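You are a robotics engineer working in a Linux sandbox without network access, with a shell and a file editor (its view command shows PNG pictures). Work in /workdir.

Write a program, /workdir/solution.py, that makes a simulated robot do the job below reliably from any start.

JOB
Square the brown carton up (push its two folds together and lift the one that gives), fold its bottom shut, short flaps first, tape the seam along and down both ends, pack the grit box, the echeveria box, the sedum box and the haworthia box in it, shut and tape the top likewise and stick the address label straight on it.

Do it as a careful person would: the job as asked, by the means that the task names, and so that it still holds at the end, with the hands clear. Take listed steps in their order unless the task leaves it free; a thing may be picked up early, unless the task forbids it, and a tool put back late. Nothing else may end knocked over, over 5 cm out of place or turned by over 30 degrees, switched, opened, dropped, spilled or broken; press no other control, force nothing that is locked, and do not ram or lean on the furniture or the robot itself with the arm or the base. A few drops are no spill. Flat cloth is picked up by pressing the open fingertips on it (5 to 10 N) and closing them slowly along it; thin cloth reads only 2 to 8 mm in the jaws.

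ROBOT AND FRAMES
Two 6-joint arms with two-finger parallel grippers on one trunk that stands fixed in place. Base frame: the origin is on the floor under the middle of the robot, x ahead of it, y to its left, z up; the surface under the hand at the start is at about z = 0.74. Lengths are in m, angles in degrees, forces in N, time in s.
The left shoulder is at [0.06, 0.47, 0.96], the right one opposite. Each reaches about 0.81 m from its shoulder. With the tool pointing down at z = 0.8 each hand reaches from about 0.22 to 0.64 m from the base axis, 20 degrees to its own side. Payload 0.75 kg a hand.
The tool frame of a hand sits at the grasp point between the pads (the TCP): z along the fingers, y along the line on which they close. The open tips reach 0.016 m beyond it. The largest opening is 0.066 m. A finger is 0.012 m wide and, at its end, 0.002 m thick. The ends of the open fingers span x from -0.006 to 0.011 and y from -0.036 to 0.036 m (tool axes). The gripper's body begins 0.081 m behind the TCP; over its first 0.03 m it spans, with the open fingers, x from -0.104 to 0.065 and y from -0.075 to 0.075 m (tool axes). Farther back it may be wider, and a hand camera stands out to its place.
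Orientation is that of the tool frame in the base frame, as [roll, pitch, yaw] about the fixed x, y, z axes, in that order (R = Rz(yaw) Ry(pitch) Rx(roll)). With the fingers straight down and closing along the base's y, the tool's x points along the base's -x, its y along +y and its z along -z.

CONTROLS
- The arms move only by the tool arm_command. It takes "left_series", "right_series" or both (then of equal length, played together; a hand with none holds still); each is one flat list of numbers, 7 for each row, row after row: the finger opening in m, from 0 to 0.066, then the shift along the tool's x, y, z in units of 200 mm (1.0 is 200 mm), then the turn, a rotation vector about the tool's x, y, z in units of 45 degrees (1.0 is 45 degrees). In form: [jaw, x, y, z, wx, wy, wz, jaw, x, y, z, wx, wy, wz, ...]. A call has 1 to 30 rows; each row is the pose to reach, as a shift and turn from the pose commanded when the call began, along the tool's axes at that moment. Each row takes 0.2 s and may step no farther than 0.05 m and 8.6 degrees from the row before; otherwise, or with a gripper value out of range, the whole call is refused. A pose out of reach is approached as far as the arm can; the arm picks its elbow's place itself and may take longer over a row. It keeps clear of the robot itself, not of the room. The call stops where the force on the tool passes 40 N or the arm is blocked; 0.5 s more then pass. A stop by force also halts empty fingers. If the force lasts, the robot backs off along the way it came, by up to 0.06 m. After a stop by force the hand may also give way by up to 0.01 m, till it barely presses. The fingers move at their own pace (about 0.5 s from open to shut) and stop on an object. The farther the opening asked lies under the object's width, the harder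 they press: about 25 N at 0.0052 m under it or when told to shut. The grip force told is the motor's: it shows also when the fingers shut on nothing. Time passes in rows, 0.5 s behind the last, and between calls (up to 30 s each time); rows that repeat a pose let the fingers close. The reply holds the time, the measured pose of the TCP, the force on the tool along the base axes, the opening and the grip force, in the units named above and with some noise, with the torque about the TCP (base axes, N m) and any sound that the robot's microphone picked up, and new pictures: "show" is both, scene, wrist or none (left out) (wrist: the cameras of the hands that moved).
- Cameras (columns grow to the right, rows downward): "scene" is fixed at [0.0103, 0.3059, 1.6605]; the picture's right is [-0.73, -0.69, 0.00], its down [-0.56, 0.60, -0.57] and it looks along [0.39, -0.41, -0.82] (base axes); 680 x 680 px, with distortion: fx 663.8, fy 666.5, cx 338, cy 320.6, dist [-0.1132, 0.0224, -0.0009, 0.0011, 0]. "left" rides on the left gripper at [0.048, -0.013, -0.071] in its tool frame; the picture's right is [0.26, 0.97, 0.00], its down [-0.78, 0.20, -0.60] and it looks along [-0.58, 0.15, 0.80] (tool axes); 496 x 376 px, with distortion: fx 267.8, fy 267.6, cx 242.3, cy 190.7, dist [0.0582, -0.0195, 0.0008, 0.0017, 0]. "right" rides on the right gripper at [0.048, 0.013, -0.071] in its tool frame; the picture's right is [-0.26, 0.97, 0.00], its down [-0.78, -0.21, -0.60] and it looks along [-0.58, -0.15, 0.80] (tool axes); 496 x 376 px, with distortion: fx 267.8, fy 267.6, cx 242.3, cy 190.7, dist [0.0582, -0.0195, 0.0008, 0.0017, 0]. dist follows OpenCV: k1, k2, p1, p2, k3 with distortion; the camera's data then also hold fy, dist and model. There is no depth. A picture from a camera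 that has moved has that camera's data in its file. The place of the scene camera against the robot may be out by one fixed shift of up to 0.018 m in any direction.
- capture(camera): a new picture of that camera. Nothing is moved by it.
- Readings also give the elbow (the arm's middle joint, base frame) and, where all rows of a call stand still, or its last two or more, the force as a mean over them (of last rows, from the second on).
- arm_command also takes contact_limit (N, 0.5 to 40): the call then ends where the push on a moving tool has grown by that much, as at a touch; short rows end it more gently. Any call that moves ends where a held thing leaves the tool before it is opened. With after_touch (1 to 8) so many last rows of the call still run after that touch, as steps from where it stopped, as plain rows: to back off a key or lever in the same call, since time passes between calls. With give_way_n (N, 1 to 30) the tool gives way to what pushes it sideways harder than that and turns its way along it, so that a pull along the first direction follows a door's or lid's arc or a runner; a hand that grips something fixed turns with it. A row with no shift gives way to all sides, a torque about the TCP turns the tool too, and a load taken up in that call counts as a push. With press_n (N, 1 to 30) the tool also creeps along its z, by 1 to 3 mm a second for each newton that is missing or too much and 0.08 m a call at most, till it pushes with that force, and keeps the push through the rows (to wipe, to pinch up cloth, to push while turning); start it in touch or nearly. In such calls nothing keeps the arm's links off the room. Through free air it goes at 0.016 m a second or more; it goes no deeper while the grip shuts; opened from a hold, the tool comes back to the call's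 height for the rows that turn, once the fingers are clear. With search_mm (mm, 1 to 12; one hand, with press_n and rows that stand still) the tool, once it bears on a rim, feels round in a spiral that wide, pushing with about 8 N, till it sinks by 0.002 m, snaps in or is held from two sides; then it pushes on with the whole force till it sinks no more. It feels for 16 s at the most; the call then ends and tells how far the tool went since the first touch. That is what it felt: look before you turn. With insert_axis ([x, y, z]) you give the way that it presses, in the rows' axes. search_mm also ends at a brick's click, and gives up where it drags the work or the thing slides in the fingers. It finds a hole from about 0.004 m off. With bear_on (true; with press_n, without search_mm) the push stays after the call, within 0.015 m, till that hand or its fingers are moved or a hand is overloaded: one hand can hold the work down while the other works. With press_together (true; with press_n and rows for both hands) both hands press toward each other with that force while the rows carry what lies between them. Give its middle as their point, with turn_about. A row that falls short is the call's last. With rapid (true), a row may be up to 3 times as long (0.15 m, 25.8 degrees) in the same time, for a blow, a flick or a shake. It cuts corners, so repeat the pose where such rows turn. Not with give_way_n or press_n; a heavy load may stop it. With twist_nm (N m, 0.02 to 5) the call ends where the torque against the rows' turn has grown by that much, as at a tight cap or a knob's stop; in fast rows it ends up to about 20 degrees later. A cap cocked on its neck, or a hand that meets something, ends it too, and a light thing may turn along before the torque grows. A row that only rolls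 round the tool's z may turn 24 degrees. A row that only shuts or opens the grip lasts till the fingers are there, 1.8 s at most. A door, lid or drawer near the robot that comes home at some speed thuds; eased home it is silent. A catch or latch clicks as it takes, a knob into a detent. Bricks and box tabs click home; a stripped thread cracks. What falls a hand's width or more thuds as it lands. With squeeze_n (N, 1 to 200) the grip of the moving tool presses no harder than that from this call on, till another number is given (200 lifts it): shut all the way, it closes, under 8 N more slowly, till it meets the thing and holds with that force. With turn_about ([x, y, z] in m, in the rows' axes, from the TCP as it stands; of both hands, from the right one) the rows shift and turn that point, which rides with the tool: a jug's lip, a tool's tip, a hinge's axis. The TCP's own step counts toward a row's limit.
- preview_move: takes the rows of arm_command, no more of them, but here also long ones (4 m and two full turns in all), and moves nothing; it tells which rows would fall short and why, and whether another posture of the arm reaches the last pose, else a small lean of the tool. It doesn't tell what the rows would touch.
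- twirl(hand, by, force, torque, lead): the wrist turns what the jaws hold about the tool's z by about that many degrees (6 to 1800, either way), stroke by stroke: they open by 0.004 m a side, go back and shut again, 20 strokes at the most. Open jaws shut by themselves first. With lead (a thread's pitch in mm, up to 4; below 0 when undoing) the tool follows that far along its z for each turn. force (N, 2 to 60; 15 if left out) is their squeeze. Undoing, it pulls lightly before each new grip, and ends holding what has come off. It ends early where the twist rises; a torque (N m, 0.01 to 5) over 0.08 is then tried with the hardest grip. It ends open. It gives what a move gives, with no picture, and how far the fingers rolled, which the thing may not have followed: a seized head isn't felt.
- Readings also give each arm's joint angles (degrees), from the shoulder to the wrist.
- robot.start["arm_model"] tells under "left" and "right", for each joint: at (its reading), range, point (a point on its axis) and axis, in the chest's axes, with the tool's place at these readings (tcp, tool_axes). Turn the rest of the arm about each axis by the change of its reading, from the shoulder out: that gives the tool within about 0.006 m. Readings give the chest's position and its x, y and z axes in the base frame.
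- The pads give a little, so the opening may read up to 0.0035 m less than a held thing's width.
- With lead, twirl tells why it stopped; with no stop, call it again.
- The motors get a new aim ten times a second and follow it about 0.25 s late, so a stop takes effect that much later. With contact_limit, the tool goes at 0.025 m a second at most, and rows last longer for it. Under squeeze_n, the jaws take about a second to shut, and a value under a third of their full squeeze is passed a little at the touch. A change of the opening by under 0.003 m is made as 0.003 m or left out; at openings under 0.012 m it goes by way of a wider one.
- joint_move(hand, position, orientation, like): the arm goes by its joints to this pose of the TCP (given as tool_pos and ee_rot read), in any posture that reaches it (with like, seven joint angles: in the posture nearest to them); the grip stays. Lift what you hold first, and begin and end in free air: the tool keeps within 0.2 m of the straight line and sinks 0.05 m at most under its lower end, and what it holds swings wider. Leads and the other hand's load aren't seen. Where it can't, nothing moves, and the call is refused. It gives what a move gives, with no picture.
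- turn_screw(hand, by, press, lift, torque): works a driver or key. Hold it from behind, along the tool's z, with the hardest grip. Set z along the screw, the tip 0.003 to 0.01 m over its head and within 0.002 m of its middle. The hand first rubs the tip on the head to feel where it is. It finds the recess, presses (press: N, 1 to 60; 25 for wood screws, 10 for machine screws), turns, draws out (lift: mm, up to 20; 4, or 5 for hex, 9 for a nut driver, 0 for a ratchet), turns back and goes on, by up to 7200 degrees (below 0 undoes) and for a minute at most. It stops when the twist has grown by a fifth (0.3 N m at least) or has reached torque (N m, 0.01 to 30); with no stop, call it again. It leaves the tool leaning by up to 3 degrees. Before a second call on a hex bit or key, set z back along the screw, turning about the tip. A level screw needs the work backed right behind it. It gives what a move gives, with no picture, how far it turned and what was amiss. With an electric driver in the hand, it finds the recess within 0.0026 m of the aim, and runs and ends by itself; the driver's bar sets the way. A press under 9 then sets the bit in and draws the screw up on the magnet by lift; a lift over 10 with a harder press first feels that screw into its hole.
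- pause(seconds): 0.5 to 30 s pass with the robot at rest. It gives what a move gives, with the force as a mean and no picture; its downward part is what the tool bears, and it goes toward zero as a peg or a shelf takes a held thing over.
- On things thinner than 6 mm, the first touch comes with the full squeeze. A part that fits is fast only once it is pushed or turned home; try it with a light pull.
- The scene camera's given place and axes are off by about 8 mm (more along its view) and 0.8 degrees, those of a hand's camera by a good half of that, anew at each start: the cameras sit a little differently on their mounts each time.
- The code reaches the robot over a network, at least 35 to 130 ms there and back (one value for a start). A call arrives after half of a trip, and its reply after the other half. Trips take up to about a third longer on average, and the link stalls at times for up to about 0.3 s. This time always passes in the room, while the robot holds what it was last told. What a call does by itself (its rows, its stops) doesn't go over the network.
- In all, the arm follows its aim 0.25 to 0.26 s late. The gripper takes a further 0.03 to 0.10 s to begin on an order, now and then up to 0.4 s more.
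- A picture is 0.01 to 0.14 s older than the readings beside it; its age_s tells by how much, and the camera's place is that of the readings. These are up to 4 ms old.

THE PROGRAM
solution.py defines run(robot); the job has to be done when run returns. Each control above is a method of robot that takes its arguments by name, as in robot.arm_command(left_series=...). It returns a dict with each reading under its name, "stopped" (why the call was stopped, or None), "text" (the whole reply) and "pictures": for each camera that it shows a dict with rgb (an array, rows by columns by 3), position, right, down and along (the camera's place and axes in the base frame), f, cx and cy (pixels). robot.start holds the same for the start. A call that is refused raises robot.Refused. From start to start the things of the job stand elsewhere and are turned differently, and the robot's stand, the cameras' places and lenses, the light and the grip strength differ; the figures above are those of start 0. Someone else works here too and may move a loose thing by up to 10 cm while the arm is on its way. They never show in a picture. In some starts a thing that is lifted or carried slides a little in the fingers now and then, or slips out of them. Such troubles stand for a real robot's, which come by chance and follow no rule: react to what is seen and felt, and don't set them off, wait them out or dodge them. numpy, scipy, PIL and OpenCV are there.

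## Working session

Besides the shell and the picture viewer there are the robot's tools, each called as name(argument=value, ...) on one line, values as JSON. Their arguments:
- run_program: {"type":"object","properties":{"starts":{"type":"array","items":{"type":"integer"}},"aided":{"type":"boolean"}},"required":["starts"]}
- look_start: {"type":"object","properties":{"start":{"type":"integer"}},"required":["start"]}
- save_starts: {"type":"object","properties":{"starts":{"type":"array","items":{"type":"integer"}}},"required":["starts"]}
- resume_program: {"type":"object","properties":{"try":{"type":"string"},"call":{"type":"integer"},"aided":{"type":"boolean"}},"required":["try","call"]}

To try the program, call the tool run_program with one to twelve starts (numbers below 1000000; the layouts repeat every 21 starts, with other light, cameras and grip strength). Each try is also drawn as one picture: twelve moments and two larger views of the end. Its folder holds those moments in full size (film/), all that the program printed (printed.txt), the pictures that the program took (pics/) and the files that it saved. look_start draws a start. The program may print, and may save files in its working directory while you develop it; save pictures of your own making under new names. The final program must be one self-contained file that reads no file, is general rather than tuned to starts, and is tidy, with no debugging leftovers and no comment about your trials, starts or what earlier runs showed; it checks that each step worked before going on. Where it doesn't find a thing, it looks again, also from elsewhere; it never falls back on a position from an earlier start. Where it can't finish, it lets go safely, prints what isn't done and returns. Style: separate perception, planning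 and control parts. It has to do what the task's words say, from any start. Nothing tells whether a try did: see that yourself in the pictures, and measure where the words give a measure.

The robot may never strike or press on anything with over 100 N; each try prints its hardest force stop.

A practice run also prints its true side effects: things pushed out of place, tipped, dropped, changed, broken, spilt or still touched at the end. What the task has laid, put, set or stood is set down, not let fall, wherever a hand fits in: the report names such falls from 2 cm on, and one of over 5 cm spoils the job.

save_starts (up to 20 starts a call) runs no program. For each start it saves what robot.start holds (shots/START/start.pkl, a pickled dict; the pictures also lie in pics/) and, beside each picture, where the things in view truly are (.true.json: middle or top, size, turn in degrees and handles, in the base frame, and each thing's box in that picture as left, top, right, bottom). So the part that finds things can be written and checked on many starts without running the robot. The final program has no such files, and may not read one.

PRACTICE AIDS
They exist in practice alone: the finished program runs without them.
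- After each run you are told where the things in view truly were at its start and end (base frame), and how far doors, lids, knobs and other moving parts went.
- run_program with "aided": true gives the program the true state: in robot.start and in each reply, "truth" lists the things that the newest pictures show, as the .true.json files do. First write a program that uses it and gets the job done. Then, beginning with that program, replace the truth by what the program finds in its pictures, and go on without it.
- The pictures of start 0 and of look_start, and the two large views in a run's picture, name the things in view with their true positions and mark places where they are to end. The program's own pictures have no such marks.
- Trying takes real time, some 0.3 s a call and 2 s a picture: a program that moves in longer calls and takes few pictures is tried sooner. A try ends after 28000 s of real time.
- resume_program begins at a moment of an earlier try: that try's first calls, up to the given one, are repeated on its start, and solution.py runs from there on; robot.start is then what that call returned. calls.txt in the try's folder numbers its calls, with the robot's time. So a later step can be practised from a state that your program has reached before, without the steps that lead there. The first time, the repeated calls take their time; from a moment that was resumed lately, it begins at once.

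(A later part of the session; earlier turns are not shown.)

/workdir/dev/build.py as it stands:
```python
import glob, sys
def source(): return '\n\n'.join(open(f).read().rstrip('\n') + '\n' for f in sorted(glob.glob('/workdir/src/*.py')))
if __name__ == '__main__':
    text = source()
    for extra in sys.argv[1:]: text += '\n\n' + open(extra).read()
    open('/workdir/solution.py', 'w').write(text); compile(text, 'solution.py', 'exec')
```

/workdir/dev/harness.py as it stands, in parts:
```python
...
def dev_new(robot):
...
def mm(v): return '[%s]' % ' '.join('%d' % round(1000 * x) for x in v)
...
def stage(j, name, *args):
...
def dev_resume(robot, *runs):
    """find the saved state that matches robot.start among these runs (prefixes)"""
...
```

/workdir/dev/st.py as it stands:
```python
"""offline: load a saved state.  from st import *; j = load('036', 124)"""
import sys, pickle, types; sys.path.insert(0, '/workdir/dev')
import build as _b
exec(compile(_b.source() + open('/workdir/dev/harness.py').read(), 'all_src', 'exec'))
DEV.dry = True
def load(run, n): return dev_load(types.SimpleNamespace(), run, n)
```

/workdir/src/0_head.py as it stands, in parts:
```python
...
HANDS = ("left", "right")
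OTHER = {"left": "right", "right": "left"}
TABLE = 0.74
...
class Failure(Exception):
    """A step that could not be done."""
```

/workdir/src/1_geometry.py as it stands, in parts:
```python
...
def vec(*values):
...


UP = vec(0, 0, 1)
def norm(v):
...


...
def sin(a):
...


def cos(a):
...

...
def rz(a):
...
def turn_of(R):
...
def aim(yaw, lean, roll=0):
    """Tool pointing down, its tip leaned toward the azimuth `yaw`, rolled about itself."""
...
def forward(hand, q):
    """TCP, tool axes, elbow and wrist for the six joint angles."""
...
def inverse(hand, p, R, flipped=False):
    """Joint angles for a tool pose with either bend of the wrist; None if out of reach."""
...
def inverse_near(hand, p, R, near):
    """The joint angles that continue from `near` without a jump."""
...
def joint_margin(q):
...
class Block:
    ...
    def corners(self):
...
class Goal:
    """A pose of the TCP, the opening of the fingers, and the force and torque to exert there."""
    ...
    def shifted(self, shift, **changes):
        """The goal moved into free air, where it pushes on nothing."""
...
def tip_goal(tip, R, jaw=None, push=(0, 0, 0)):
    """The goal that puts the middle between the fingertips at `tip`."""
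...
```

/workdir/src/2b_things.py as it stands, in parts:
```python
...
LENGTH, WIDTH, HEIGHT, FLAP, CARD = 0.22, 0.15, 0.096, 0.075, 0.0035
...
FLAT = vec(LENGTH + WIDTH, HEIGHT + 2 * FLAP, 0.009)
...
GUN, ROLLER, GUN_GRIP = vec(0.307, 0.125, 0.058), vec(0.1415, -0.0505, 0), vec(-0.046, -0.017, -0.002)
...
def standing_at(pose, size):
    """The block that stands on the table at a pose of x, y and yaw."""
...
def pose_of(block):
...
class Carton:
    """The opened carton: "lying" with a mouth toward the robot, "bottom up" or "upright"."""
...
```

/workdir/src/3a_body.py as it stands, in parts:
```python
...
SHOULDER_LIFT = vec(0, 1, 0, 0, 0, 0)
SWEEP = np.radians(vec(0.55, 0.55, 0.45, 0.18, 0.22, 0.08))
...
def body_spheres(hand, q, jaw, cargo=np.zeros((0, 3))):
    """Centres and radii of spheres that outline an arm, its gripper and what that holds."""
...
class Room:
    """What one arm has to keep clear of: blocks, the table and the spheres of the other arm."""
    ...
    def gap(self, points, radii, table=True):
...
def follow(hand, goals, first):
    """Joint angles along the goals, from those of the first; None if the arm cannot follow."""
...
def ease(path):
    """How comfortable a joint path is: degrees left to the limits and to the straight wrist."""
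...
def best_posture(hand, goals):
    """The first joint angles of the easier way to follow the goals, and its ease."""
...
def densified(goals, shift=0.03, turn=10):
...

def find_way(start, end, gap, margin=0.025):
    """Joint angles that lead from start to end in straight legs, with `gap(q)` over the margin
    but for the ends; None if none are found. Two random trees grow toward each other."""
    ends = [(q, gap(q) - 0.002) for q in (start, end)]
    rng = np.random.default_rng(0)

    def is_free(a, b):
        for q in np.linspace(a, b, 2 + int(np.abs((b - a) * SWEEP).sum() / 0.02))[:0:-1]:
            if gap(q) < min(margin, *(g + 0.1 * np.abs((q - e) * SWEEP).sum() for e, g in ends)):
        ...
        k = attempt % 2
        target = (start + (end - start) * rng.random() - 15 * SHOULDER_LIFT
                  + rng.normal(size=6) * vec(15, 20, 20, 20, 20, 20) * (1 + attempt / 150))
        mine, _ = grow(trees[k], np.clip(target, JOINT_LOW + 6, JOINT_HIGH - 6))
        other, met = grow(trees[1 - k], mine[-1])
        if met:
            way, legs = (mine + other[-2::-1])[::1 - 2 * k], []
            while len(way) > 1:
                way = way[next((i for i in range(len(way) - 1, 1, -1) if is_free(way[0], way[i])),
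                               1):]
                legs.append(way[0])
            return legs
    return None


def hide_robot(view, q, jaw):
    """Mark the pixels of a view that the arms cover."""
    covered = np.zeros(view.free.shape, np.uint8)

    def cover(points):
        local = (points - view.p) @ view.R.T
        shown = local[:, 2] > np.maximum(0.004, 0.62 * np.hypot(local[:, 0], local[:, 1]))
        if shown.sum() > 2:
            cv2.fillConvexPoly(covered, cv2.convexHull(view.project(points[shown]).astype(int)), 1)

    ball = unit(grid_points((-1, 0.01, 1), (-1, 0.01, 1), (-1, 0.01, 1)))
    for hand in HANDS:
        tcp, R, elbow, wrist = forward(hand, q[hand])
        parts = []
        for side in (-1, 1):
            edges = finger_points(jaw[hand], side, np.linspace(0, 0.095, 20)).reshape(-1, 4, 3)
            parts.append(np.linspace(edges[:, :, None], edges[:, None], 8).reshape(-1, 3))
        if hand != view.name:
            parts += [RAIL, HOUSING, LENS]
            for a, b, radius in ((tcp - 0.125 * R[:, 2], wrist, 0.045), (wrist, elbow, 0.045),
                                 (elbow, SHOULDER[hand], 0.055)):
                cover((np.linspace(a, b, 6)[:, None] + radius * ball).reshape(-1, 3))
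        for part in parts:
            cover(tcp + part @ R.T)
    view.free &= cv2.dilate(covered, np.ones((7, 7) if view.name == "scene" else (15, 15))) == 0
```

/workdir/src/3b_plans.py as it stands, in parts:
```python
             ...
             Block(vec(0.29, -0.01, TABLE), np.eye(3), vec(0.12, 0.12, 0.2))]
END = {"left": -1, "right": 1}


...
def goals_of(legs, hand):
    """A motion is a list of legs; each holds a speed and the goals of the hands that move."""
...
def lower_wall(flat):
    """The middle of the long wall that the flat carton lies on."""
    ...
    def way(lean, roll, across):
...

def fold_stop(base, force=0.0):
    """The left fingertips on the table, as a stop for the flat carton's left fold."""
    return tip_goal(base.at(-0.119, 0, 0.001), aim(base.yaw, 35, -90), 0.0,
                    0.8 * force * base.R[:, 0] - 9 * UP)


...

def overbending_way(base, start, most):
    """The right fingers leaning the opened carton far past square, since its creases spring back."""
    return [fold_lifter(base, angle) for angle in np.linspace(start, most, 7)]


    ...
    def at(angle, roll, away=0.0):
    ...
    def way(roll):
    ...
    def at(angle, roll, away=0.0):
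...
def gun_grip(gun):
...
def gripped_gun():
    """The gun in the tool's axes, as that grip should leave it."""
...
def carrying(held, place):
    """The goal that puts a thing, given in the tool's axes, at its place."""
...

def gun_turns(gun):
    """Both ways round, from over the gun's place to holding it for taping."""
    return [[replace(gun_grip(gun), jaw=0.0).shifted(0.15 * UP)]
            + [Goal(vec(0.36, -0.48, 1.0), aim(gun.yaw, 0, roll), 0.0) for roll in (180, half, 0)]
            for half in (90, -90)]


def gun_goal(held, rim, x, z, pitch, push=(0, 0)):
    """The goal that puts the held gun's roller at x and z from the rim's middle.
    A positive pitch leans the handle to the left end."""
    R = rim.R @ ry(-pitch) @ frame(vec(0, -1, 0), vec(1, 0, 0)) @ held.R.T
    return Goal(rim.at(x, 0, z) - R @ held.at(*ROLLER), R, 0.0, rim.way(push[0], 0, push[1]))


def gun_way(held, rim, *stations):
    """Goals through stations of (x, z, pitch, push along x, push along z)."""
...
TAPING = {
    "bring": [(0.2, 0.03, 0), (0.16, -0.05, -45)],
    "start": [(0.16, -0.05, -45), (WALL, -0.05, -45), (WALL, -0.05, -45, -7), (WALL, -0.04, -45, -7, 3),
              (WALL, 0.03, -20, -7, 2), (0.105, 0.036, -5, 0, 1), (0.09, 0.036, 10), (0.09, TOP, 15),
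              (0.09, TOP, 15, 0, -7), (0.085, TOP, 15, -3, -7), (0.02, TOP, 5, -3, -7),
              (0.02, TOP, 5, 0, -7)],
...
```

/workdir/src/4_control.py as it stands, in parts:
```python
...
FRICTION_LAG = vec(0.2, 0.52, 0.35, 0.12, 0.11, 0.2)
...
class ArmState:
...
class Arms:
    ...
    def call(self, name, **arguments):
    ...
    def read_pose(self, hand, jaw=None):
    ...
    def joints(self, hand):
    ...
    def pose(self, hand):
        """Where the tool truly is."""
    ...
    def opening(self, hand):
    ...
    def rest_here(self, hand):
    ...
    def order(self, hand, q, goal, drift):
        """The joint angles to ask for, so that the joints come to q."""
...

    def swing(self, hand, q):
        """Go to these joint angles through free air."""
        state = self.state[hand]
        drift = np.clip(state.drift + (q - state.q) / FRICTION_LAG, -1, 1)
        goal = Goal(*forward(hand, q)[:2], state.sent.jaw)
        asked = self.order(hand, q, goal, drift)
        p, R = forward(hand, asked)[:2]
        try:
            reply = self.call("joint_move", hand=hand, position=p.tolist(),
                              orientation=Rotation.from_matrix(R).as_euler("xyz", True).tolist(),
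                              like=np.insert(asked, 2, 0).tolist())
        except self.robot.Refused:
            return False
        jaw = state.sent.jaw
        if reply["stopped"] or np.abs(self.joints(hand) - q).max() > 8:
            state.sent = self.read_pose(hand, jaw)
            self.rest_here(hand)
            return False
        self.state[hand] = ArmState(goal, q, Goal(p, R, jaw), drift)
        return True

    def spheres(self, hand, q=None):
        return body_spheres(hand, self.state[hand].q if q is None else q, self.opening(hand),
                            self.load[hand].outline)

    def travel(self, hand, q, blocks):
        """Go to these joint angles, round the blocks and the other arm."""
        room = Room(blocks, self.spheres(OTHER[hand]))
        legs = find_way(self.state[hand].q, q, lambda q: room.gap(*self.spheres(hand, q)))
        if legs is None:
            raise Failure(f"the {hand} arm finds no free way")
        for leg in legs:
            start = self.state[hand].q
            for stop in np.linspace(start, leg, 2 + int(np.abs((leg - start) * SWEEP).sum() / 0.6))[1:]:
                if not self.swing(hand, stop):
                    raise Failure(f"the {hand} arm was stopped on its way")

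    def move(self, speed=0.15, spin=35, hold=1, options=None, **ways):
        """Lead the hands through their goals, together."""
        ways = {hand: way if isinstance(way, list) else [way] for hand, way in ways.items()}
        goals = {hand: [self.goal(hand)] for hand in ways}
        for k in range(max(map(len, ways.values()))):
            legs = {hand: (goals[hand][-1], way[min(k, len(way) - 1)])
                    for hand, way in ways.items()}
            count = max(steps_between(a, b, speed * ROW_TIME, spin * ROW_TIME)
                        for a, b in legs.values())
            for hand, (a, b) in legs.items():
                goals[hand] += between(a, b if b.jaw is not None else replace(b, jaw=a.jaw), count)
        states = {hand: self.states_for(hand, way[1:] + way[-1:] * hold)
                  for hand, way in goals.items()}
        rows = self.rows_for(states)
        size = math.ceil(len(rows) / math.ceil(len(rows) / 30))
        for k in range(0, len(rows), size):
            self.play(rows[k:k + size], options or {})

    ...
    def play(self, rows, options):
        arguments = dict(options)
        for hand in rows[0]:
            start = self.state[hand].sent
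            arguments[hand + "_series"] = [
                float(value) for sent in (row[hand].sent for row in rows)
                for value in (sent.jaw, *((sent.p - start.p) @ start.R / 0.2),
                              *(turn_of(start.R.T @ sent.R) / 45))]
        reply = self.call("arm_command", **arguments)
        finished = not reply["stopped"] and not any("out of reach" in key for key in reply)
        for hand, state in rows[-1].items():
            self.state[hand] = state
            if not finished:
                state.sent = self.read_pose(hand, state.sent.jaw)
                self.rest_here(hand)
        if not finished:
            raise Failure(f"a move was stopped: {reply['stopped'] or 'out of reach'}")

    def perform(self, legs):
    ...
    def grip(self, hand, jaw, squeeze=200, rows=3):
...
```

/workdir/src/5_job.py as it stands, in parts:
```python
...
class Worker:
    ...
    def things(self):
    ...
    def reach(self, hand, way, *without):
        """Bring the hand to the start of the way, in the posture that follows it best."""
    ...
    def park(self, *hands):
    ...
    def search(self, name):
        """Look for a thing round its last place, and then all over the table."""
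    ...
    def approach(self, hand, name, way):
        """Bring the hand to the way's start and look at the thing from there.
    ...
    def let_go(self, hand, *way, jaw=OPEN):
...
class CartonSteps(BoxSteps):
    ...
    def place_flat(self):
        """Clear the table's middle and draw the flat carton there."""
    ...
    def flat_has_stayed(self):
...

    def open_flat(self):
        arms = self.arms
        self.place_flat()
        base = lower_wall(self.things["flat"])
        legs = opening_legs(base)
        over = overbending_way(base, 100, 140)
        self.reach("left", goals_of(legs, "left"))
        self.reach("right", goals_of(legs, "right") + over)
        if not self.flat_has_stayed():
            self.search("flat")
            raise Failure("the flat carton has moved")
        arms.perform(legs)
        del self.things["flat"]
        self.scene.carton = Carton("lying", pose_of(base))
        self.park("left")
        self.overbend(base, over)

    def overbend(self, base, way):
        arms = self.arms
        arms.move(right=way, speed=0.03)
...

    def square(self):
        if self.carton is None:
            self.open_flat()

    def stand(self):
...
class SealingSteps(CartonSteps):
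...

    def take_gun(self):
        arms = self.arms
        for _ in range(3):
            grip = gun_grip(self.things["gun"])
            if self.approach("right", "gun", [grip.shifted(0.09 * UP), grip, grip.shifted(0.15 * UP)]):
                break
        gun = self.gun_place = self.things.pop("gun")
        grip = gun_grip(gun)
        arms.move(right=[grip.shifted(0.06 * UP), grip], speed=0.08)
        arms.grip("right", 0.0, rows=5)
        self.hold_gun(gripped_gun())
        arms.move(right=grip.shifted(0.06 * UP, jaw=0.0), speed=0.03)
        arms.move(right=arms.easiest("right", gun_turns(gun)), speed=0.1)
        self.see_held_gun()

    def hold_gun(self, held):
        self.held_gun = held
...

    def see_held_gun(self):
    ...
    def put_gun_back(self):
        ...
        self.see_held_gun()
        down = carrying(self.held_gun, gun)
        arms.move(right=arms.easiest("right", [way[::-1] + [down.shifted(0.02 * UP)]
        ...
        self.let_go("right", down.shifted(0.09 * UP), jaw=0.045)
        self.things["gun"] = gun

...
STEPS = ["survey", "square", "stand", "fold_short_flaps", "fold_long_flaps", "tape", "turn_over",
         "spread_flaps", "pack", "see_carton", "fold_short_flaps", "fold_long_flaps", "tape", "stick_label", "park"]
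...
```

View /workdir/tmp/m.png

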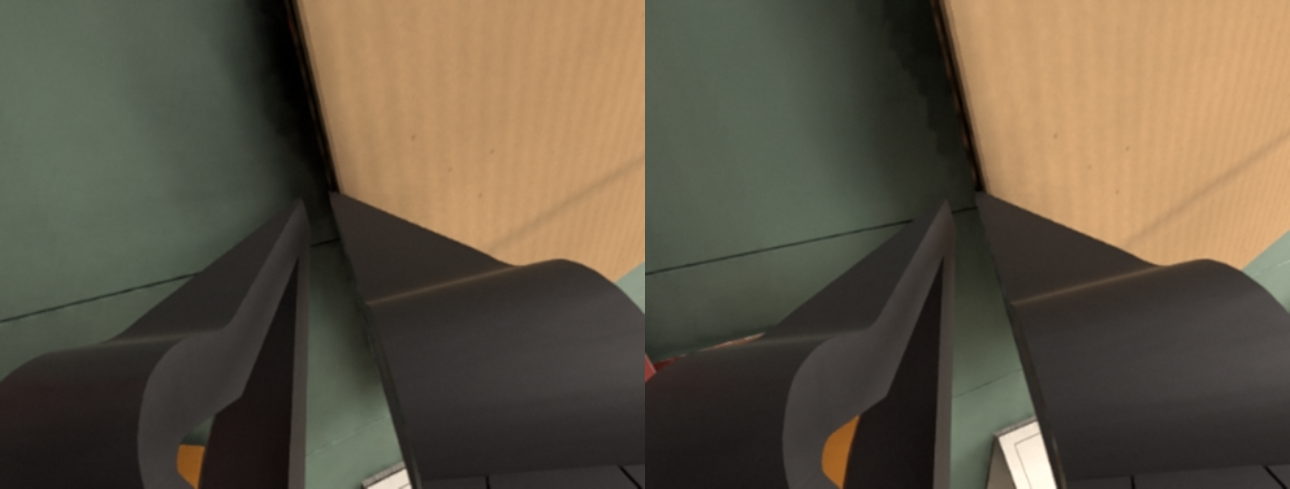

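```bash
cd /workdir
python3 - <<'E'
import re
p='/workdir/src/3b_plans.py'; s=open(p).read()
a=s.index('def fold_stop'); b=s.index('def overbending_way')
s=s[:a]+'''def fold_stop(base, force=0.0, jaw=0.0037):
    """The left fingers on the table as a stop for the left fold. They stand so far apart
    that the upper one meets the fold between its two layers, where a push opens it best."""
    return tip_goal(base.at(-0.114, 0, 0.002), aim(base.yaw, 35, -90), jaw,
                    0.8 * force * base.R[:, 0] - 8 * UP)


def fold_pusher(base, x, z, force, lean=8, down=0):
    return tip_goal(base.at(x, 0, z), aim(base.yaw + 180, lean, 90), 0.0,
                    -force * base.R[:, 0] - down * UP)


def fold_lifter(base, angle, most=15):
    """The right fingers leading the right fold round its arc."""
    force = np.interp(angle, (12, 28, 40, 55), (most, 10, 5, 3))
    lean = np.interp(angle, (78, 90), (8, -24))
    low = np.interp(angle, (6, 60, 78), (0.003, 0.004, 0.022))
    overhang = 21 - lean
    return fold_pusher(base, 0.114 + 0.147 * cos(angle) + low * sin(overhang),
                       0.002 + 0.147 * sin(angle) - low * cos(overhang), force, lean)


def pushing_legs(base, jaw):
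    """Both hands coming down beside the flat carton and pushing its folds together."""
    left = replace(base, centre=base.at(-0.007, 0, 0))
    stop, beside = fold_stop(left, 0, jaw), fold_pusher(base, 0.278, 0.001, 0, down=4)
    return [dict(speed=0.08, left=[stop.shifted(rise * UP) for rise in (0.08, 0.012)],
                 right=[beside.shifted(rise * UP) for rise in (0.08, 0.012)]),
            dict(speed=0.02, left=[stop], right=[beside]),
            dict(speed=0.015, left=[fold_stop(left, force, jaw) for force in (0, 6, 11)],
                 right=[fold_pusher(left, 0.266, 0.001, 0, down=2),
                        fold_pusher(left, 0.262, 0.002, 6), fold_pusher(left, 0.261, 0.004, 11)])]


def lifting_leg(base, jaw, angles, most=15):
    lift = [fold_lifter(base, angle, most) for angle in angles]
    return dict(speed=0.025, left=[fold_stop(base, norm(goal.push), jaw) for goal in lift], right=lift)


'''+s[b:]
open(p,'w').write(s)

p='/workdir/src/5_job.py'; s=open(p).read()
a=s.index('    def open_flat'); b=s.index('    def overbend')
s=s[:a]+'''    def open_flat(self, jaw, force):
        """Push the folds together and lift the right one upright, if it gives."""
        arms = self.arms
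        self.place_flat()
        base = lower_wall(self.things["flat"])
        legs = pushing_legs(base, jaw)
        self.reach("left", goals_of(legs, "left"))
        self.reach("right", goals_of(legs, "right") + overbending_way(base, 20, 140))
        if not self.flat_has_stayed():
            self.search("flat")
            return
        arms.perform(legs)
        tips = [(arms.pose(hand).tip - base.centre) @ base.R for hand in HANDS]
        base = replace(base, centre=base.at((tips[0][0] + tips[1][0] - WIDTH) / 2, 0, 0))
        span = norm(tips[1] - tips[0])
        if span > FLAT[0] - 0.008:
            arms.move(**lifting_leg(base, jaw, (5, 6, 6.5, 7, 12, 20, 28), force))
        shortening = span - norm(arms.pose("right").tip - arms.pose("left").tip)
        if 0.006 < shortening < 0.035:
            arms.move(**lifting_leg(base, jaw, (34, 40, 48, 55, 60, 70, 78, 84, 90)))
            del self.things["flat"]
            self.scene.carton = Carton("lying", pose_of(base))
        else:
            arms.move(left=fold_stop(base, 0, jaw), right=fold_pusher(base, 0.27, 0.012, 0), speed=0.03)
            arms.move(right=[fold_pusher(base, 0.285, z, 0) for z in (0.012, 0.09)], speed=0.06)
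        arms.move(left=[fold_stop(base, 0, jaw).shifted(base.way(-back, 0, rise))
                        for back, rise in ((0.012, 0.002), (0.02, 0.015), (0.1, 0.12))], speed=0.08)
        self.park("left")
        if self.carton is None:
            self.search("flat")
        else:
            self.overbend(base, overbending_way(base, 100, 140))

'''+s[b:]
s=s.replace('''        if self.carton is None:
            self.open_flat()
''','''        for jaw, force in ((0.0037, 15), (0.003, 20), (0.0045, 20), (0.0037, 22)):
            if self.carton is None:
                self.open_flat(jaw, force)
''')
open(p,'w').write(s)

p='/workdir/src/4_control.py'; s=open(p).read()
a=s.index('    def swing'); b=s.index('    def move')
s=s[:a]+'''    def swing(self, hand, q):
        """Go to these joint angles through free air; False if the arm has not come to them."""
        state = self.state[hand]
        drift = np.clip(state.drift + (q - state.q) / FRICTION_LAG, -1, 1)
        goal = Goal(*forward(hand, q)[:2], state.sent.jaw)
        asked = self.order(hand, q, goal, drift)
        p, R = forward(hand, asked)[:2]
        try:
            reply = self.call("joint_move", hand=hand, position=p.tolist(),
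                              orientation=Rotation.from_matrix(R).as_euler("xyz", True).tolist(),
                              like=np.insert(asked, 2, 0).tolist())
        except self.robot.Refused:
            return False
        self.state[hand] = ArmState(goal, q, Goal(p, R, goal.jaw), drift)
        if reply["stopped"]:
            self.halted(hand)
            raise Failure(f"the {hand} arm was stopped on its way")
        if np.abs(self.joints(hand) - q).max() > 8:
            self.rest_here(hand)
            return False
        return True

    def halted(self, hand):
        self.state[hand].sent = self.read_pose(hand, self.state[hand].sent.jaw)
        self.rest_here(hand)

    def spheres(self, hand, q=None):
        return body_spheres(hand, self.state[hand].q if q is None else q, self.opening(hand),
                            self.load[hand].outline)

    def travel(self, hand, q, blocks):
        """Go to these joint angles, round the blocks and the other arm."""
        room = Room(blocks, self.spheres(OTHER[hand]))
        for stride in (0.6, 0.4, 0.25, 0.15):
            start = self.state[hand].q
            legs = find_way(start, q, lambda q: room.gap(*self.spheres(hand, q)))
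            if legs is None:
                break
            if all(self.swing(hand, stop) for a, b in zip([start] + legs, legs)
                   for stop in stops_between(a, b, stride)):
                return
        raise Failure(f"the {hand} arm finds no free way")

'''+s[b:]
s=s.replace('''            if not finished:
                state.sent = self.read_pose(hand, state.sent.jaw)
                self.rest_here(hand)
''','''            if not finished:
                self.halted(hand)
''')
open(p,'w').write(s)

p='/workdir/src/3a_body.py'; s=open(p).read()
s=s.replace('''def hide_robot''','''def stops_between(start, end, stride):
    """Joint angles that divide a leg, clear of the straight wrist if that can be done."""
    least = 1 + int(np.abs((end - start) * SWEEP).sum() / stride)
    return max((np.linspace(start, end, 1 + count)[1:] for count in range(least, least + 3)),
               key=lambda stops: min(8, np.abs(stops[:, 4]).min()))


def hide_robot''')
s=s.replace('''                way = way[next((i for i in range(len(way) - 1, 1, -1) if is_free(way[0], way[i])),
                               1):]''','''                way = way[next((i for i in range(len(way) - 1, 1, -1)
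                                if abs(way[i][4]) > 5 and is_free(way[0], way[i])), 1):]''')
open(p,'w').write(s)
E
cat > tmp/e.py <<'E'
def trial(robot):
    j = dev_new(robot)
    for s in STEPS: stage(j, s)
E
./go 0; ./go 8; grep -n "open_flat L" runs/053_start{1,4,7,9,10}/log.txt | cut -c1-50 | awk 'NR%4==1'; grep -B6 -m1 "open_flat L" runs/053_start1/log.txt | cut -c1-140
```

```text
                                                                                 ~~~~~~~~~~~~~~~~^^^^^^^
  File "/workdir/solution.py", line 2106, in stand
    enter, carry, leave = standing_ways(self.rim, WORK_PLACE)
                                        ^^^^^^^^
  File "/workdir/solution.py", line 1830, in rim
    return self.scene.carton.rim
           ^^^^^^^^^^^^^^^^^^^^^
AttributeError: 'NoneType' object has no attribute 'rim'
                                                                                 ~~~~~~~~~~~~~~~~^^^^^^^
  File "/workdir/solution.py", line 2106, in stand
    enter, carry, leave = standing_ways(self.rim, WORK_PLACE)
                                        ^^^^^^^^
  File "/workdir/solution.py", line 1830, in rim
    return self.scene.carton.rim
           ^^^^^^^^^^^^^^^^^^^^^
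AttributeError: 'NoneType' object has no attribute 'rim'
runs/053_start1/log.txt:70:299 open_flat L e[-3 -1
runs/053_start4/log.txt:75:341 open_flat L e[0 0 2
runs/053_start7/log.txt:53:228 open_flat L e[-1 0 
runs/053_start9/log.txt:45:200 open_flat L e[0 -2 
runs/053_start10/log.txt:46:200 open_flat L e[1 -1
282    MOVED haworthia box [0.493, 0.349, 0.828] 0.0 -> [0.502, 0.348, 0.76] 0.0 tilt 0 since 281 hand 0.05
283 put_box L e[1 0 7] F[-7 2 9] w49 | [429 -178 746] -70 Z[0.9 0.3 0.0] bbf=0 fbf=0? lbf=0? lw=2 rbf=0?
285 let_go L e[0 0 3] F[-4 0 2] w66 | [429 -178 746] -70 Z[0.9 0.3 0.0] bbf=0 fbf=0? lbf=0? lw=2 rbf=0?
287 let_go L e[0 0 -1] F[1 0 -2] w66 | [429 -178 746] -70 Z[0.9 0.3 0.0] bbf=0 fbf=0? lbf=0? lw=2 rbf=0?
287    squaring_place [408 -107] -69.8 -> [408 -107] -69.8 0.2s
297    see flat refit flat_has_stayed 3 [434 -175] -69.0 sure 1.59 
299 open_flat L e[-3 -1 2] F[-2 2 2] w0 R e[2 1 2] F[1 1 2] w0 | [429 -178 746] -70 Z[0.9 0.3 0.0] bbf=0 fbf=0 lbf=0 lw=2 rbf=0
```

```bash
cd /workdir && cat dev/dry_more.py; cat >> dev/dry_more.py <<'E'

_pose0 = G['Arms'].pose
G['Arms'].pose = lambda s, h: s.state[h].goal or _pose0(s, h)
E
./go 0; cat > tmp/e.py <<'E'
DRY = ('053_start10/', 198)
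def trial(robot):
    j = dev_resume(robot, '053')
    for s in STEPS[1:]: stage(j, s)
E
./go 0
```

```text
   MOCK: arms 21 mm apart after call 386
end at call 696 real 16 s
dry run ok, calls up to 696
    try: return f(self, *a, **k)
                ~^^^^^^^^^^^^^^^
  File "/workdir/solution.py", line 1722, in move
    states = {hand: self.states_for(hand, way[1:] + way[-1:] * hold)
                    ~~~~~~~~~~~~~~~^^^^^^^^^^^^^^^^^^^^^^^^^^^^^^^^^
  File "/workdir/solution.py", line 1735, in states_for
    raise Failure(f"the {hand} arm cannot reach {np.round(goal.p, 3)}")
<run_path>.Failure: the right arm cannot reach [ 0.36 -0.48  1.  ]
```

resume_program(try="053_start10", call=198, aided=true)

```text
start 10: the program ran to its end; ended at 459 s after 168 calls; force stops 0; side effects: plant carton back bottom is still touched; plant carton front bottom is still touched; post gun is still touched; picture: runs/061_start10/film.png
truly, at the start (base frame, m): brown carton middle [0.44, -0.105, 0.742], turned -76.0 degrees; grit box middle [0.581, 0.243, 0.756], turned -111.0 degrees; brown carton inside top [0.399, -0.115, 0.818], turned -76.0 degrees; echeveria box middle [0.383, 0.095, 0.76], turned -169.0 degrees; sedum box middle [0.444, 0.252, 0.76], turned 82.0 degrees; haworthia box middle [0.525, 0.133, 0.76], turned 48.0 degrees; address label middle [0.667, 0.105, 0.815], turned -87.0 degrees; brown carton left bottom flap middle [0.352, -0.091, 0.748], turned to 0.0 degrees (shut 90.0, open 0.0); brown carton front bottom flap middle [0.356, -0.126, 0.742], turned to 0.0 degrees (shut 90.0, open 0.0); brown carton left wall middle [0.432, -0.071, 0.748], turned to 2.0 degrees (shut 90.0, open 0.0); brown carton left top flap middle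 [0.512, -0.051, 0.748], turned to 0.0 degrees (shut 90.0, open 0.0); brown carton back bottom flap middle [0.392, -0.271, 0.751], turned to 0.0 degrees (shut 90.0, open 0.0); brown carton front top flap middle [0.524, -0.084, 0.742], turned to 0.0 degrees (shut 90.0, open 0.0); brown carton back wall middle [0.476, -0.25, 0.751], turned to 178.0 degrees (shut 90.0, open 0.0); brown carton right bottom flap middle [0.405, -0.304, 0.744], turned to -0.0 degrees (shut 90.0, open 0.0); brown carton right wall middle [0.485, -0.285, 0.744], turned to 2.0 degrees (shut 90.0, open 0.0)
truly, at the end (base frame, m): brown carton middle [0.354, -0.217, 0.864], turned -47.0 degrees; grit box middle [0.581, 0.243, 0.756], turned -111.0 degrees; brown carton inside top [0.41, -0.164, 0.906], turned -47.0 degrees; echeveria box middle [0.379, 0.141, 0.76], turned -180.0 degrees; haworthia box middle [0.344, 0.259, 0.76], turned 60.0 degrees; address label middle [0.667, 0.105, 0.815], turned -87.0 degrees; brown carton left bottom flap middle [0.359, -0.107, 0.908], turned to 90.0 degrees (shut 90.0, open 0.0); red tape gun middle [0.597, -0.526, 0.82], turned -1.0 degrees; brown carton left wall middle [0.331, -0.08, 0.864], turned to 92.4 degrees (shut 90.0, open 0.0); brown carton back bottom flap middle [0.434, -0.133, 0.912], turned to 90.3 degrees (shut 90.0, open 0.0); brown carton front bottom flap middle [0.382, -0.19, 0.912], turned to 90.3 degrees (shut 90.0, open 0.0); brown carton back wall middle [0.462, -0.106, 0.864], turned to 87.6 degrees (shut 90.0, open 0.0); brown carton right bottom flap middle [0.457, -0.216, 0.908], turned to 90.0 degrees (shut 90.0, open 0.0); brown carton left top flap middle [0.331, -0.08, 0.782], turned to 0.0 degrees (shut 90.0, open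 0.0); brown carton front top flap middle [0.355, -0.216, 0.778], turned to 2.1 degrees (shut 90.0, open 0.0); brown carton right wall middle [0.485, -0.243, 0.864], turned to 92.4 degrees (shut 90.0, open 0.0)
truly, parts that move: brown carton left bottom flap turns from 90 (shut) to 0 (open) degrees: 0 at the start, 0 to 133.5 on the way, 90 at the end; brown carton front bottom flap turns from 90 (shut) to 0 (open) degrees: 0 at the start, -0.9 to 90.3 on the way, 90.3 at the end; brown carton left wall turns from 90 (shut) to 0 (open) degrees: 2 at the start, 2 to 135 on the way, 92.4 at the end; brown carton left top flap turns from 90 (shut) to 0 (open) degrees: 0 at the start, 0 to 0 on the way, 0 at the end; brown carton back bottom flap turns from 90 (shut) to 0 (open) degrees: 0 at the start, -1.6 to 90.3 on the way, 90.3 at the end; brown carton front top flap turns from 90 (shut) to 0 (open) degrees: 0 at the start, 0 to 2.1 on the way, 2.1 at the end; brown carton back wall turns from 90 (shut) to 0 (open) degrees: 178 at the start, 45 to 178 on the way, 87.6 at the end; brown carton right bottom flap turns from 90 (shut) to 0 (open) degrees: -0 at the start, -0 to 131.5 on the way, 90 at the end
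FAILED in tape Failure('the right arm cannot reach [ 0.36 -0.48  1.  ]')
end at call 366 real 272 s
```

```bash
cd /workdir && cut -c1-190 runs/061_start10/log.txt | grep -v "^ \|see " | head -70
```

```text
198 resumed (np.float64(0.19999999999998863), '053_start10/', 198)
198 == square t=231
198    squaring_place [439 -163] -75.0 -> [439 -163] -75.0 0.1s
207 open_flat L e[-1 1 1] F[-3 4 2] w4 R e[1 0 2] F[-1 0 3] w0 | [455 -232 746] -74 Z[1.0 0.3 0.0] bbf=0 fbf=0? lbf=0 lw=2 rbf=0
209 open_flat L e[-2 2 1] F[-8 14 21] w4 R e[-1 0 0] F[0 -1 8] w0 | [455 -232 746] -74 Z[1.0 0.3 0.0] bbf=0 fbf=0? lbf=0 lw=2 rbf=0
211 open_flat L e[-2 2 1] F[-13 22 18] w2 R e[-1 2 -2] F[7 -10 -4] w0 | [452 -221 746] -74 Z[1.0 0.3 -0.0] bbf=0 fbf=0? lbf=0 lw=2 rbf=0
213 open_flat L e[-2 -1 0] F[-2 9 11] w2 R e[-1 0 0] F[2 -11 0] w0 | [450 -212 780] -74 Z[1.0 0.3 0.0] bbf=0 fbf=0 lbf=0 lw=28 rbf=0
216 open_flat L e[-2 0 0] F[-2 2 6] w1 R e[6 -12 7] F[-4 -10 6] w0 | [436 -156 819] -73 Z[1.0 0.3 0.0] bbf=0 fbf=0 lbf=0 lw=86 rbf=0
218 open_flat L e[-1 -1 -2] F[4 -3 -2] w4 | [434 -146 819] -74 Z[1.0 0.3 -0.0] bbf=0 fbf=0 lbf=0 lw=91 rbf=0
223 overbend R e[1 3 13] F[-4 -9 11] w0 | [420 -85 796] -74 Z[1.0 0.3 -0.0] bbf=0 fbf=0 lbf=0 lw=135 rbf=0
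227 overbend R e[0 0 -2] F[1 1 -4] w0 | [434 -132 819] -74 Z[1.0 0.3 -0.0] bbf=0 fbf=0 lbf=0? lw=93 rbf=0
237    find_carton [436 -136] -75.0 skew 3 flaps [0 0 0 0] sure 1.38 | [434 -132 819] -74 Z[1.0 0.3 -0.0] bbf=0 fbf=0? lbf=0 lw=93 rbf=0 0.3s
237 == stand t=297
247    find_carton [440 -130] -75.8 skew 3 flaps [0 0 0 0] sure 1.51 | [434 -132 819] -74 Z[1.0 0.3 -0.0] bbf=0 fbf=0 lbf=0 lw=93 rbf=0 0.2s
249 stand R e[0 1 0] F[-3 -3 2] w30 | [437 -131 819] -74 Z[1.0 0.3 0.0] bbf=0 fbf=0 lbf=0 lw=92 rbf=0
251 stand R e[1 2 4] F[-3 -3 6] w3 | [438 -130 819] -75 Z[1.0 0.3 -0.0] bbf=-2 fbf=0 lbf=0 lw=92 rbf=0
252    MOVED brown carton [0.439, -0.133, 0.742] -75.0 -> [0.342, -0.203, 0.872] -48.0 tilt 89 since 251 hand 0.19
253 stand R e[0 -2 2] F[-7 -6 -2] w3 | [400 -152 872] -48 Z[0.0 -0.0 -1.0] bbf=-1 fbf=0 lbf=0 lw=90 rbf=0
255 stand R e[2 0 7] F[2 2 8] w3 | [402 -150 864] -48 Z[-0.0 0.0 -1.0] bbf=-1 fbf=0 lbf=0 lw=90 rbf=0
257 stand R e[3 -1 7] F[-1 0 0] w30 | [402 -150 864] -48 Z[-0.0 0.0 -1.0] bbf=-1 fbf=0 lbf=0 lw=90 rbf=0
259 stand R e[0 -1 3] F[-9 -6 -4] w30 | [402 -150 864] -48 Z[-0.0 0.0 -1.0] bbf=-1 fbf=0 lbf=0 lw=90 rbf=0
270    find_carton [404 -155] -48.0 skew -1 flaps [0 0 0 0] sure 1.22 | [402 -150 864] -48 Z[-0.0 0.0 -1.0] bbf=-1 fbf=0 lbf=0 lw=90 rbf=0 0.2s
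270 == fold_short_flaps t=335
281    find_carton [404 -154] -47.1 skew -1 flaps [0 0 0 0] sure 1.24 | [402 -150 864] -48 Z[-0.0 0.0 -1.0] bbf=-1 fbf=0 lbf=0 lw=90 rbf=0 0.2s
283 fold_short_flaps L e[-2 1 0] F[-3 6 -1] w0 R e[-1 3 -2] F[9 3 0] w0 | [402 -150 864] -48 Z[-0.0 0.0 -1.0] bbf=-1 fbf=0 lbf=0 lw=90 rbf=0
285 fold_short_flaps L e[-3 0 -8] F[7 -14 2] w0 R e[1 -1 0] F[-1 4 5] w0 | [403 -151 864] -48 Z[-0.0 0.0 -1.0] bbf=-1 fbf=0 lbf=134 lw=90 rbf=128
288 fold_short_flaps L e[2 0 -1] F[3 -7 2] w0 R e[-1 0 1] F[-7 -3 -2] w0 | [403 -152 864] -48 Z[-0.0 0.0 -1.0] bbf=-1 fbf=0 lbf=80 lw=90 rbf=79
299    find_carton [405 -155] -48.0 skew 0 flaps [75  0 75  0] sure 1.27 | [403 -152 864] -48 Z[-0.0 0.0 -1.0] bbf=-1 fbf=0 lbf=80 lw=90 rbf=79 0.2s
299 == fold_long_flaps t=381
312    find_carton [402 -155] -48.8 skew 0 flaps [75  0 75  0] sure 1.34 | [403 -152 864] -48 Z[-0.0 0.0 -1.0] bbf=-1 fbf=0 lbf=80 lw=90 rbf=79 0.2s
314 fold_long_flaps L e[-2 0 -1] F[-4 4 0] w50 | [403 -152 864] -48 Z[-0.0 0.0 -1.0] bbf=-1 fbf=0 lbf=80 lw=90 rbf=79
316 fold_long_flaps R e[0 0 2] F[1 2 3] w64 | [402 -156 864] -49 Z[-0.0 0.0 -1.0] bbf=-1 fbf=-1 lbf=98 lw=89 rbf=98
318 fold_long_flaps L e[0 0 0] F[-3 4 1] w3 | [402 -156 864] -49 Z[-0.0 0.0 -1.0] bbf=0 fbf=-1 lbf=98 lw=89 rbf=98
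320 fold_long_flaps L e[2 2 2] F[-2 6 5] w3 | [402 -156 864] -48 Z[-0.0 0.0 -1.0] bbf=37 fbf=-1 lbf=99 lw=89 rbf=99
322 fold_long_flaps R e[1 1 0] F[0 1 -2] w66 | [401 -158 864] -48 Z[-0.0 0.0 -1.0] bbf=37 fbf=-1 lbf=84 lw=89 rbf=87
324 fold_long_flaps L e[1 1 3] F[-1 4 5] w3 | [401 -158 864] -48 Z[-0.0 0.0 -1.0] bbf=63 fbf=-1 lbf=87 lw=88 rbf=89
328 fold_long_flaps R e[1 0 -1] F[0 0 2] w0 | [401 -158 864] -48 Z[-0.0 0.0 -1.0] bbf=64 fbf=-1 lbf=87 lw=88 rbf=89
329    MOVED brown carton [0.343, -0.207, 0.864] -48.0 -> [0.356, -0.215, 0.864] -47.0 tilt 90 since 328 hand 0.09
330 fold_long_flaps L e[3 0 1] F[2 1 3] w3 R e[-7 11 0] F[-4 3 10] w0 | [410 -160 864] -47 Z[-0.0 0.0 -1.0] bbf=65 fbf=90 lbf=90 lw=92 rbf=90
332 fold_long_flaps L e[2 0 -1] F[4 -8 0] w3 | [410 -160 864] -47 Z[-0.0 0.0 -1.0] bbf=43 fbf=90 lbf=90 lw=92 rbf=90
334 fold_long_flaps L e[1 1 -4] F[1 -5 -2] w20 | [410 -160 864] -47 Z[-0.0 0.0 -1.0] bbf=37 fbf=90 lbf=90 lw=92 rbf=90
336 fold_long_flaps L e[2 0 -1] F[2 -5 -3] w20 | [410 -160 864] -47 Z[-0.0 0.0 -1.0] bbf=37 fbf=90 lbf=90 lw=92 rbf=90
338 fold_long_flaps L e[1 0 0] F[1 -3 -2] w66 | [410 -160 864] -47 Z[-0.0 0.0 -1.0] bbf=37 fbf=90 lbf=90 lw=92 rbf=90
344 fold_long_flaps L e[10 4 0] F[1 3 15] w66 | [410 -160 864] -47 Z[-0.0 0.0 -1.0] bbf=90 fbf=90 lbf=90 lw=92 rbf=90
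346 fold_long_flaps R e[0 0 -2] F[0 1 -2] w0 | [408 -161 864] -47 Z[-0.0 0.0 -1.0] bbf=90 fbf=90 lbf=90 lw=92 rbf=90
346 == tape t=438
353    find_carton [413 -165] -46.9 skew 0 flaps [90 90 90 90] sure 1.04 | [408 -162 864] -47 Z[-0.0 0.0 -1.0] bbf=90 fbf=90 lbf=90 lw=92 rbf=90 0.2s
361 take_gun R e[0 -1 1] F[-3 0 2] w45 | [408 -162 864] -47 Z[-0.0 0.0 -1.0] bbf=90 fbf=90 lbf=90 lw=92 rbf=90
363 take_gun R e[0 -2 1] F[-3 0 3] w22 | [408 -162 864] -47 Z[-0.0 0.0 -1.0] bbf=90 fbf=90 lbf=90 lw=92 rbf=90
365 take_gun R e[-1 -1 -4] F[4 0 -8] w22 | [408 -162 864] -47 Z[-0.0 0.0 -1.0] bbf=90 fbf=90 lbf=90 lw=92 rbf=90
366 take_gun R e[-1 -1 -4] F[4 0 -8] w22 | [408 -162 864] -47 Z[-0.0 0.0 -1.0] bbf=90 fbf=90 lbf=90 lw=92 rbf=90
366 Traceback (most recent call last):
<run_path>.Failure: the right arm cannot reach [ 0.36 -0.48  1.  ]
```

```bash
cd /workdir && cat > tmp/t.py <<'E'
from st import *
import pickle
j = load('061_start10/', 366); a=j.arms; gun=j.gun_place
print(pose_of(gun), a.state['right'].q)
for way in gun_turns(gun):
    g=densified([a.goal('right')]+way); q=a.state['right'].q; out=[]
    for x in g[1:]:
        q=inverse_near('right',x.p,x.R,q); out.append(q)
    print(np.array(out)[::4].round(), ease(np.array(out)))
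w=gun_way(j.held_gun,j.rim,*TAPING['bring'])+gun_way(j.held_gun,j.rim,*TAPING['start'])+gun_way(j.held_gun,j.rim,*TAPING['finish'])
for fl in (0,1):
    P=follow('right',densified(w),inverse('right',w[0].p,w[0].R,fl)); print(fl,ease(P)); print(P[::6].round())
G=pickle.load(open('/workdir/tmp/gauged.pkl','rb')); print(G.keys())
import glob,json
for f in sorted(glob.glob('/workdir/shots/*/pics/000_scene.true.json'),key=lambda f:int(f.split('/')[3])):
    T=json.load(open(f)); T=T if isinstance(T,list) else T.get('things',T)
    for t in T:
        if 'gun' in t['name']: print(f.split('/')[3],t['centre'][:2],t['yaw'],end='; ')
E
./py tmp/t.py
```

```text
[ 0.5974 -0.5297 -1.25  ] [-11.9546  24.6292 120.7487 147.98    15.0901  23.9142]
[[-12.  20. 120. 134.  11.  38.]
 [-10.   3. 119.  13.  23. 161.]
 [ -5.  -7. 115.   1.  61. 176.]
 [ -2. -10. 113.   0.  77. 159.]
 [ -2. -10. 113.   0.  77. 119.]
 [ -2. -10. 113.   0.  77.  79.]
 [ -2. -10. 113.   0.  77.  39.]
 [ -2. -10. 113.   0.  77.  -1.]] -9.340847567003607
[[-12.  20. 120. 134.  11.  38.]
 [-10.   3. 119.  13.  23. 161.]
 [ -5.  -7. 115.   1.  61. 176.]
 [ -2. -10. 113.   0.  77. 199.]
 [ -2. -10. 113.   0.  77. 239.]
 [ -2. -10. 113.   0.  77. 279.]
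 [ -2. -10. 113.   0.  77. 319.]
 [ -2. -10. 113.   0.  77. 359.]] -189.3408475670036
0 18.05317800422204
[[  6.  13.  70.  25.  66. -41.]
 [ -8.  41.  55.  54.  85. -43.]
 [ -7.  40.  63.  58.  83. -44.]
 [ -1.  22.  69.  46.  76. -40.]
 [ 18.   2.  82.  18.  59. -29.]
 [ 35.  -4.  93.  -3.  49. -11.]
 [ 51.  -4.  94. -21.  52.   9.]
 [ 76.   8.  87. -50.  68.  32.]
 [ 90.  28.  69. -63.  87.  33.]
 [ 91.  35.  74. -67.  85.  41.]]
1 -76.53261949182001
[[   6.   13.   70. -155.  -66.  139.]
 [  -8.   41.   55. -126.  -85.  137.]
 [  -7.   40.   63. -122.  -83.  136.]
 [  -1.   22.   69. -134.  -76.  140.]
 [  18.    2.   82. -162.  -59.  151.]
 [  35.   -4.   93. -183.  -49.  169.]
 [  51.   -4.   94. -201.  -52.  189.]
 [  76.    8.   87. -230.  -68.  212.]
 [  90.   28.   69. -243.  -87.  213.]
 [  91.   35.   74. -247.  -85.  221.]]
dict_keys([0, 3, 5, 8, 19, 20, 13])
```

```bash
cd /workdir && python3 - <<'E'
p='/workdir/src/3a_body.py'; s=open(p).read()
s=s.replace('''def find_way(''','''def joint_way(hand, postures, jaw):
    """Goals along straight lines between joint postures."""
    path = postures[:1]
    for a, b in zip(postures, postures[1:]):
        path += list(np.linspace(a, b, 2 + int(np.abs((b - a) * SWEEP).sum() / 0.045))[1:])
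    return [Goal(*forward(hand, q)[:2], jaw) for q in path]


def find_way(''')
open(p,'w').write(s)
p='/workdir/src/3b_plans.py'; s=open(p).read()
a=s.index('def gun_turns'); b=s.index('def gun_goal')
s=s[:a]+'''def gun_lift(grip):
    """The ways from a grip on the lying gun up over it, and on to holding it for taping.
    The grip is turned a little where the wrist could not take it."""
    def posture(turn, rise=0.0):
        q = inverse("right", grip.p + rise * UP, rz(turn) @ grip.R)
        if q is None:
            raise Failure("the tape gun is out of reach")
        return q

    turn = max((0, 3, -3, 6, -6), key=lambda turn: min(joint_margin(posture(turn)), 8,
                                                       posture(turn, 0.015)[4]))
    low, raised = posture(turn), posture(turn, 0.015)
    high = raised - 10 * SHOULDER_LIFT
    return (joint_way("right", [low, raised, high], grip.jaw),
            joint_way("right", [high, high - 10 * SHOULDER_LIFT, GUN_CARRIED], 0.0))


'''+s[b:]
s=s.replace('''END = {"left": -1, "right": 1}
''','''GUN_CARRIED = vec(-2, -10, 113, 0, 77, 0)
END = {"left": -1, "right": 1}
''')
open(p,'w').write(s)
p='/workdir/src/5_job.py'; s=open(p).read()
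a=s.index('    def take_gun'); b=s.index('    def hold_gun')
s=s[:a]+'''    def take_gun(self):
        arms = self.arms
        for _ in range(3):
            up, on = gun_lift(gun_grip(self.things["gun"]))
            if self.approach("right", "gun", up[::-1] + up + on):
                break
        self.gun_place = self.things.pop("gun")
        up, on = gun_lift(gun_grip(self.gun_place))
        arms.move(right=up[::-1], speed=0.08)
        arms.grip("right", 0.0, rows=5)
        self.hold_gun(gripped_gun())
        arms.move(right=[replace(goal, jaw=0.0) for goal in up], speed=0.04)
        arms.move(right=on)
        self.see_held_gun()

'''+s[b:]
a=s.index('        down = carrying(self.held_gun, gun)'); b=s.index('        self.things["gun"] = gun')
s=s[:a]+'''        up, on = gun_lift(carrying(self.held_gun, gun))
        arms.move(right=on[::-1] + up[:0:-1])
        arms.move(right=up[0], speed=0.02)
        self.let_go("right", *up[1:], jaw=0.045)
'''+s[b:]
open(p,'w').write(s)
E
cat > tmp/t.py <<'E'
from st import *
held=gripped_gun()
for x,y,yaw in ((.597,-.53,-1),(.597,-.53,-10),(.597,-.53,-14),(.47,-.44,0),(.47,-.44,8),(.5,-.57,35),(.6,-.44,35),(.42,-.5,20),(.68,-.5,0),(.55,-.47,-20)):
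    gun=standing_at((x,y,yaw),GUN); up,on=gun_lift(gun_grip(gun)); q,e=best_posture('right',up[::-1]+up+on)
    P=follow('right',up+on,inverse('right',up[0].p,up[0].R))
    tq=[np.cross(g.R@held.at(0.03,0,0),-3.8*UP)@g.R[:,1] for g in up+on]
    low=[(g.p+held.corners()@g.R.T)[:,2].min()-TABLE for g in up+on]; far=max((g.p+held.corners()@g.R.T)[:,0].max() for g in up+on)
    print((x,y,yaw),len(up),len(on),P[0].round(),'ease %.0f'%e,'tq',np.round([tq[0],min(tq),max(tq)],2),'low',mm([min(low[len(up):])]),'far %.2f'%far,'hover',mm(up[-1].p-up[0].p), 'step %.1f'%max(norm(turn_of(a.R.T@b.R)) for a,b in zip(on,on[1:])))
E
./py tmp/t.py; cat > tmp/e.py <<'E'
DRY = ('061_start10/', 353)
def trial(robot):
    j = dev_resume(robot, '061')
    for s in STEPS[5:]: stage(j, s)
E
./go 0
```

```text
(0.597, -0.53, -1) 6 29 [-12.  35. 120. 159.  23.  12.] ease 11 tq [-0.29 -0.29 -0.15] low [61] far 0.79 hover [23 -5 104] step 7.9
(0.597, -0.53, -10) 5 28 [  -6.   35.  121. -167.   23.   -8.] ease 3 tq [-0.29 -0.29 -0.14] low [71] far 0.79 hover [23 -2 103] step 7.9
(0.597, -0.53, -14) 6 28 [  -5.   35.  121. -163.   24.   -9.] ease 7 tq [-0.29 -0.29 -0.15] low [71] far 0.79 hover [23 -2 103] step 7.9
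(0.47, -0.44, 0) 6 30 [   8.   27.  148. -165.   43.   -2.] ease 5 tq [-0.29 -0.29 -0.18] low [62] far 0.68 hover [25 3 81] step 7.5
(0.47, -0.44, 8) 6 29 [ -6.  27. 147. 162.  42.   3.] ease 8 tq [-0.29 -0.29 -0.18] low [57] far 0.67 hover [25 -2 81] step 7.5
(0.5, -0.57, 35) 5 27 [-38.  36. 115.  80.  46.  39.] ease 29 tq [-0.29 -0.29 -0.19] low [53] far 0.69 hover [19 -15 89] step 6.6
(0.6, -0.44, 35) 5 25 [-14.  40. 107.  95.  34.  47.] ease 25 tq [-0.29 -0.29 -0.18] low [57] far 0.79 hover [23 -6 104] step 7.5
(0.42, -0.5, 20) 6 32 [-32.  27. 148. 125.  45.   5.] ease 24 tq [-0.29 -0.29 -0.19] low [48] far 0.63 hover [22 -14 71] step 6.2
(0.68, -0.5, 0) 6 31 [ -6.  43. 100. 156.  12.  19.] ease 4 tq [-0.29 -0.29 -0.13] low [64] far 0.86 hover [22 -2 118] step 7.3
(0.55, -0.47, -20) 6 28 [  10.   31.  130. -137.   33.  -17.] ease 25 tq [-0.29 -0.29 -0.17] low [66] far 0.75 hover [24 4 93] step 7.5
   MOCK: arms 21 mm apart after call 449
end at call 762 real 8 s
dry run ok, calls up to 762
```

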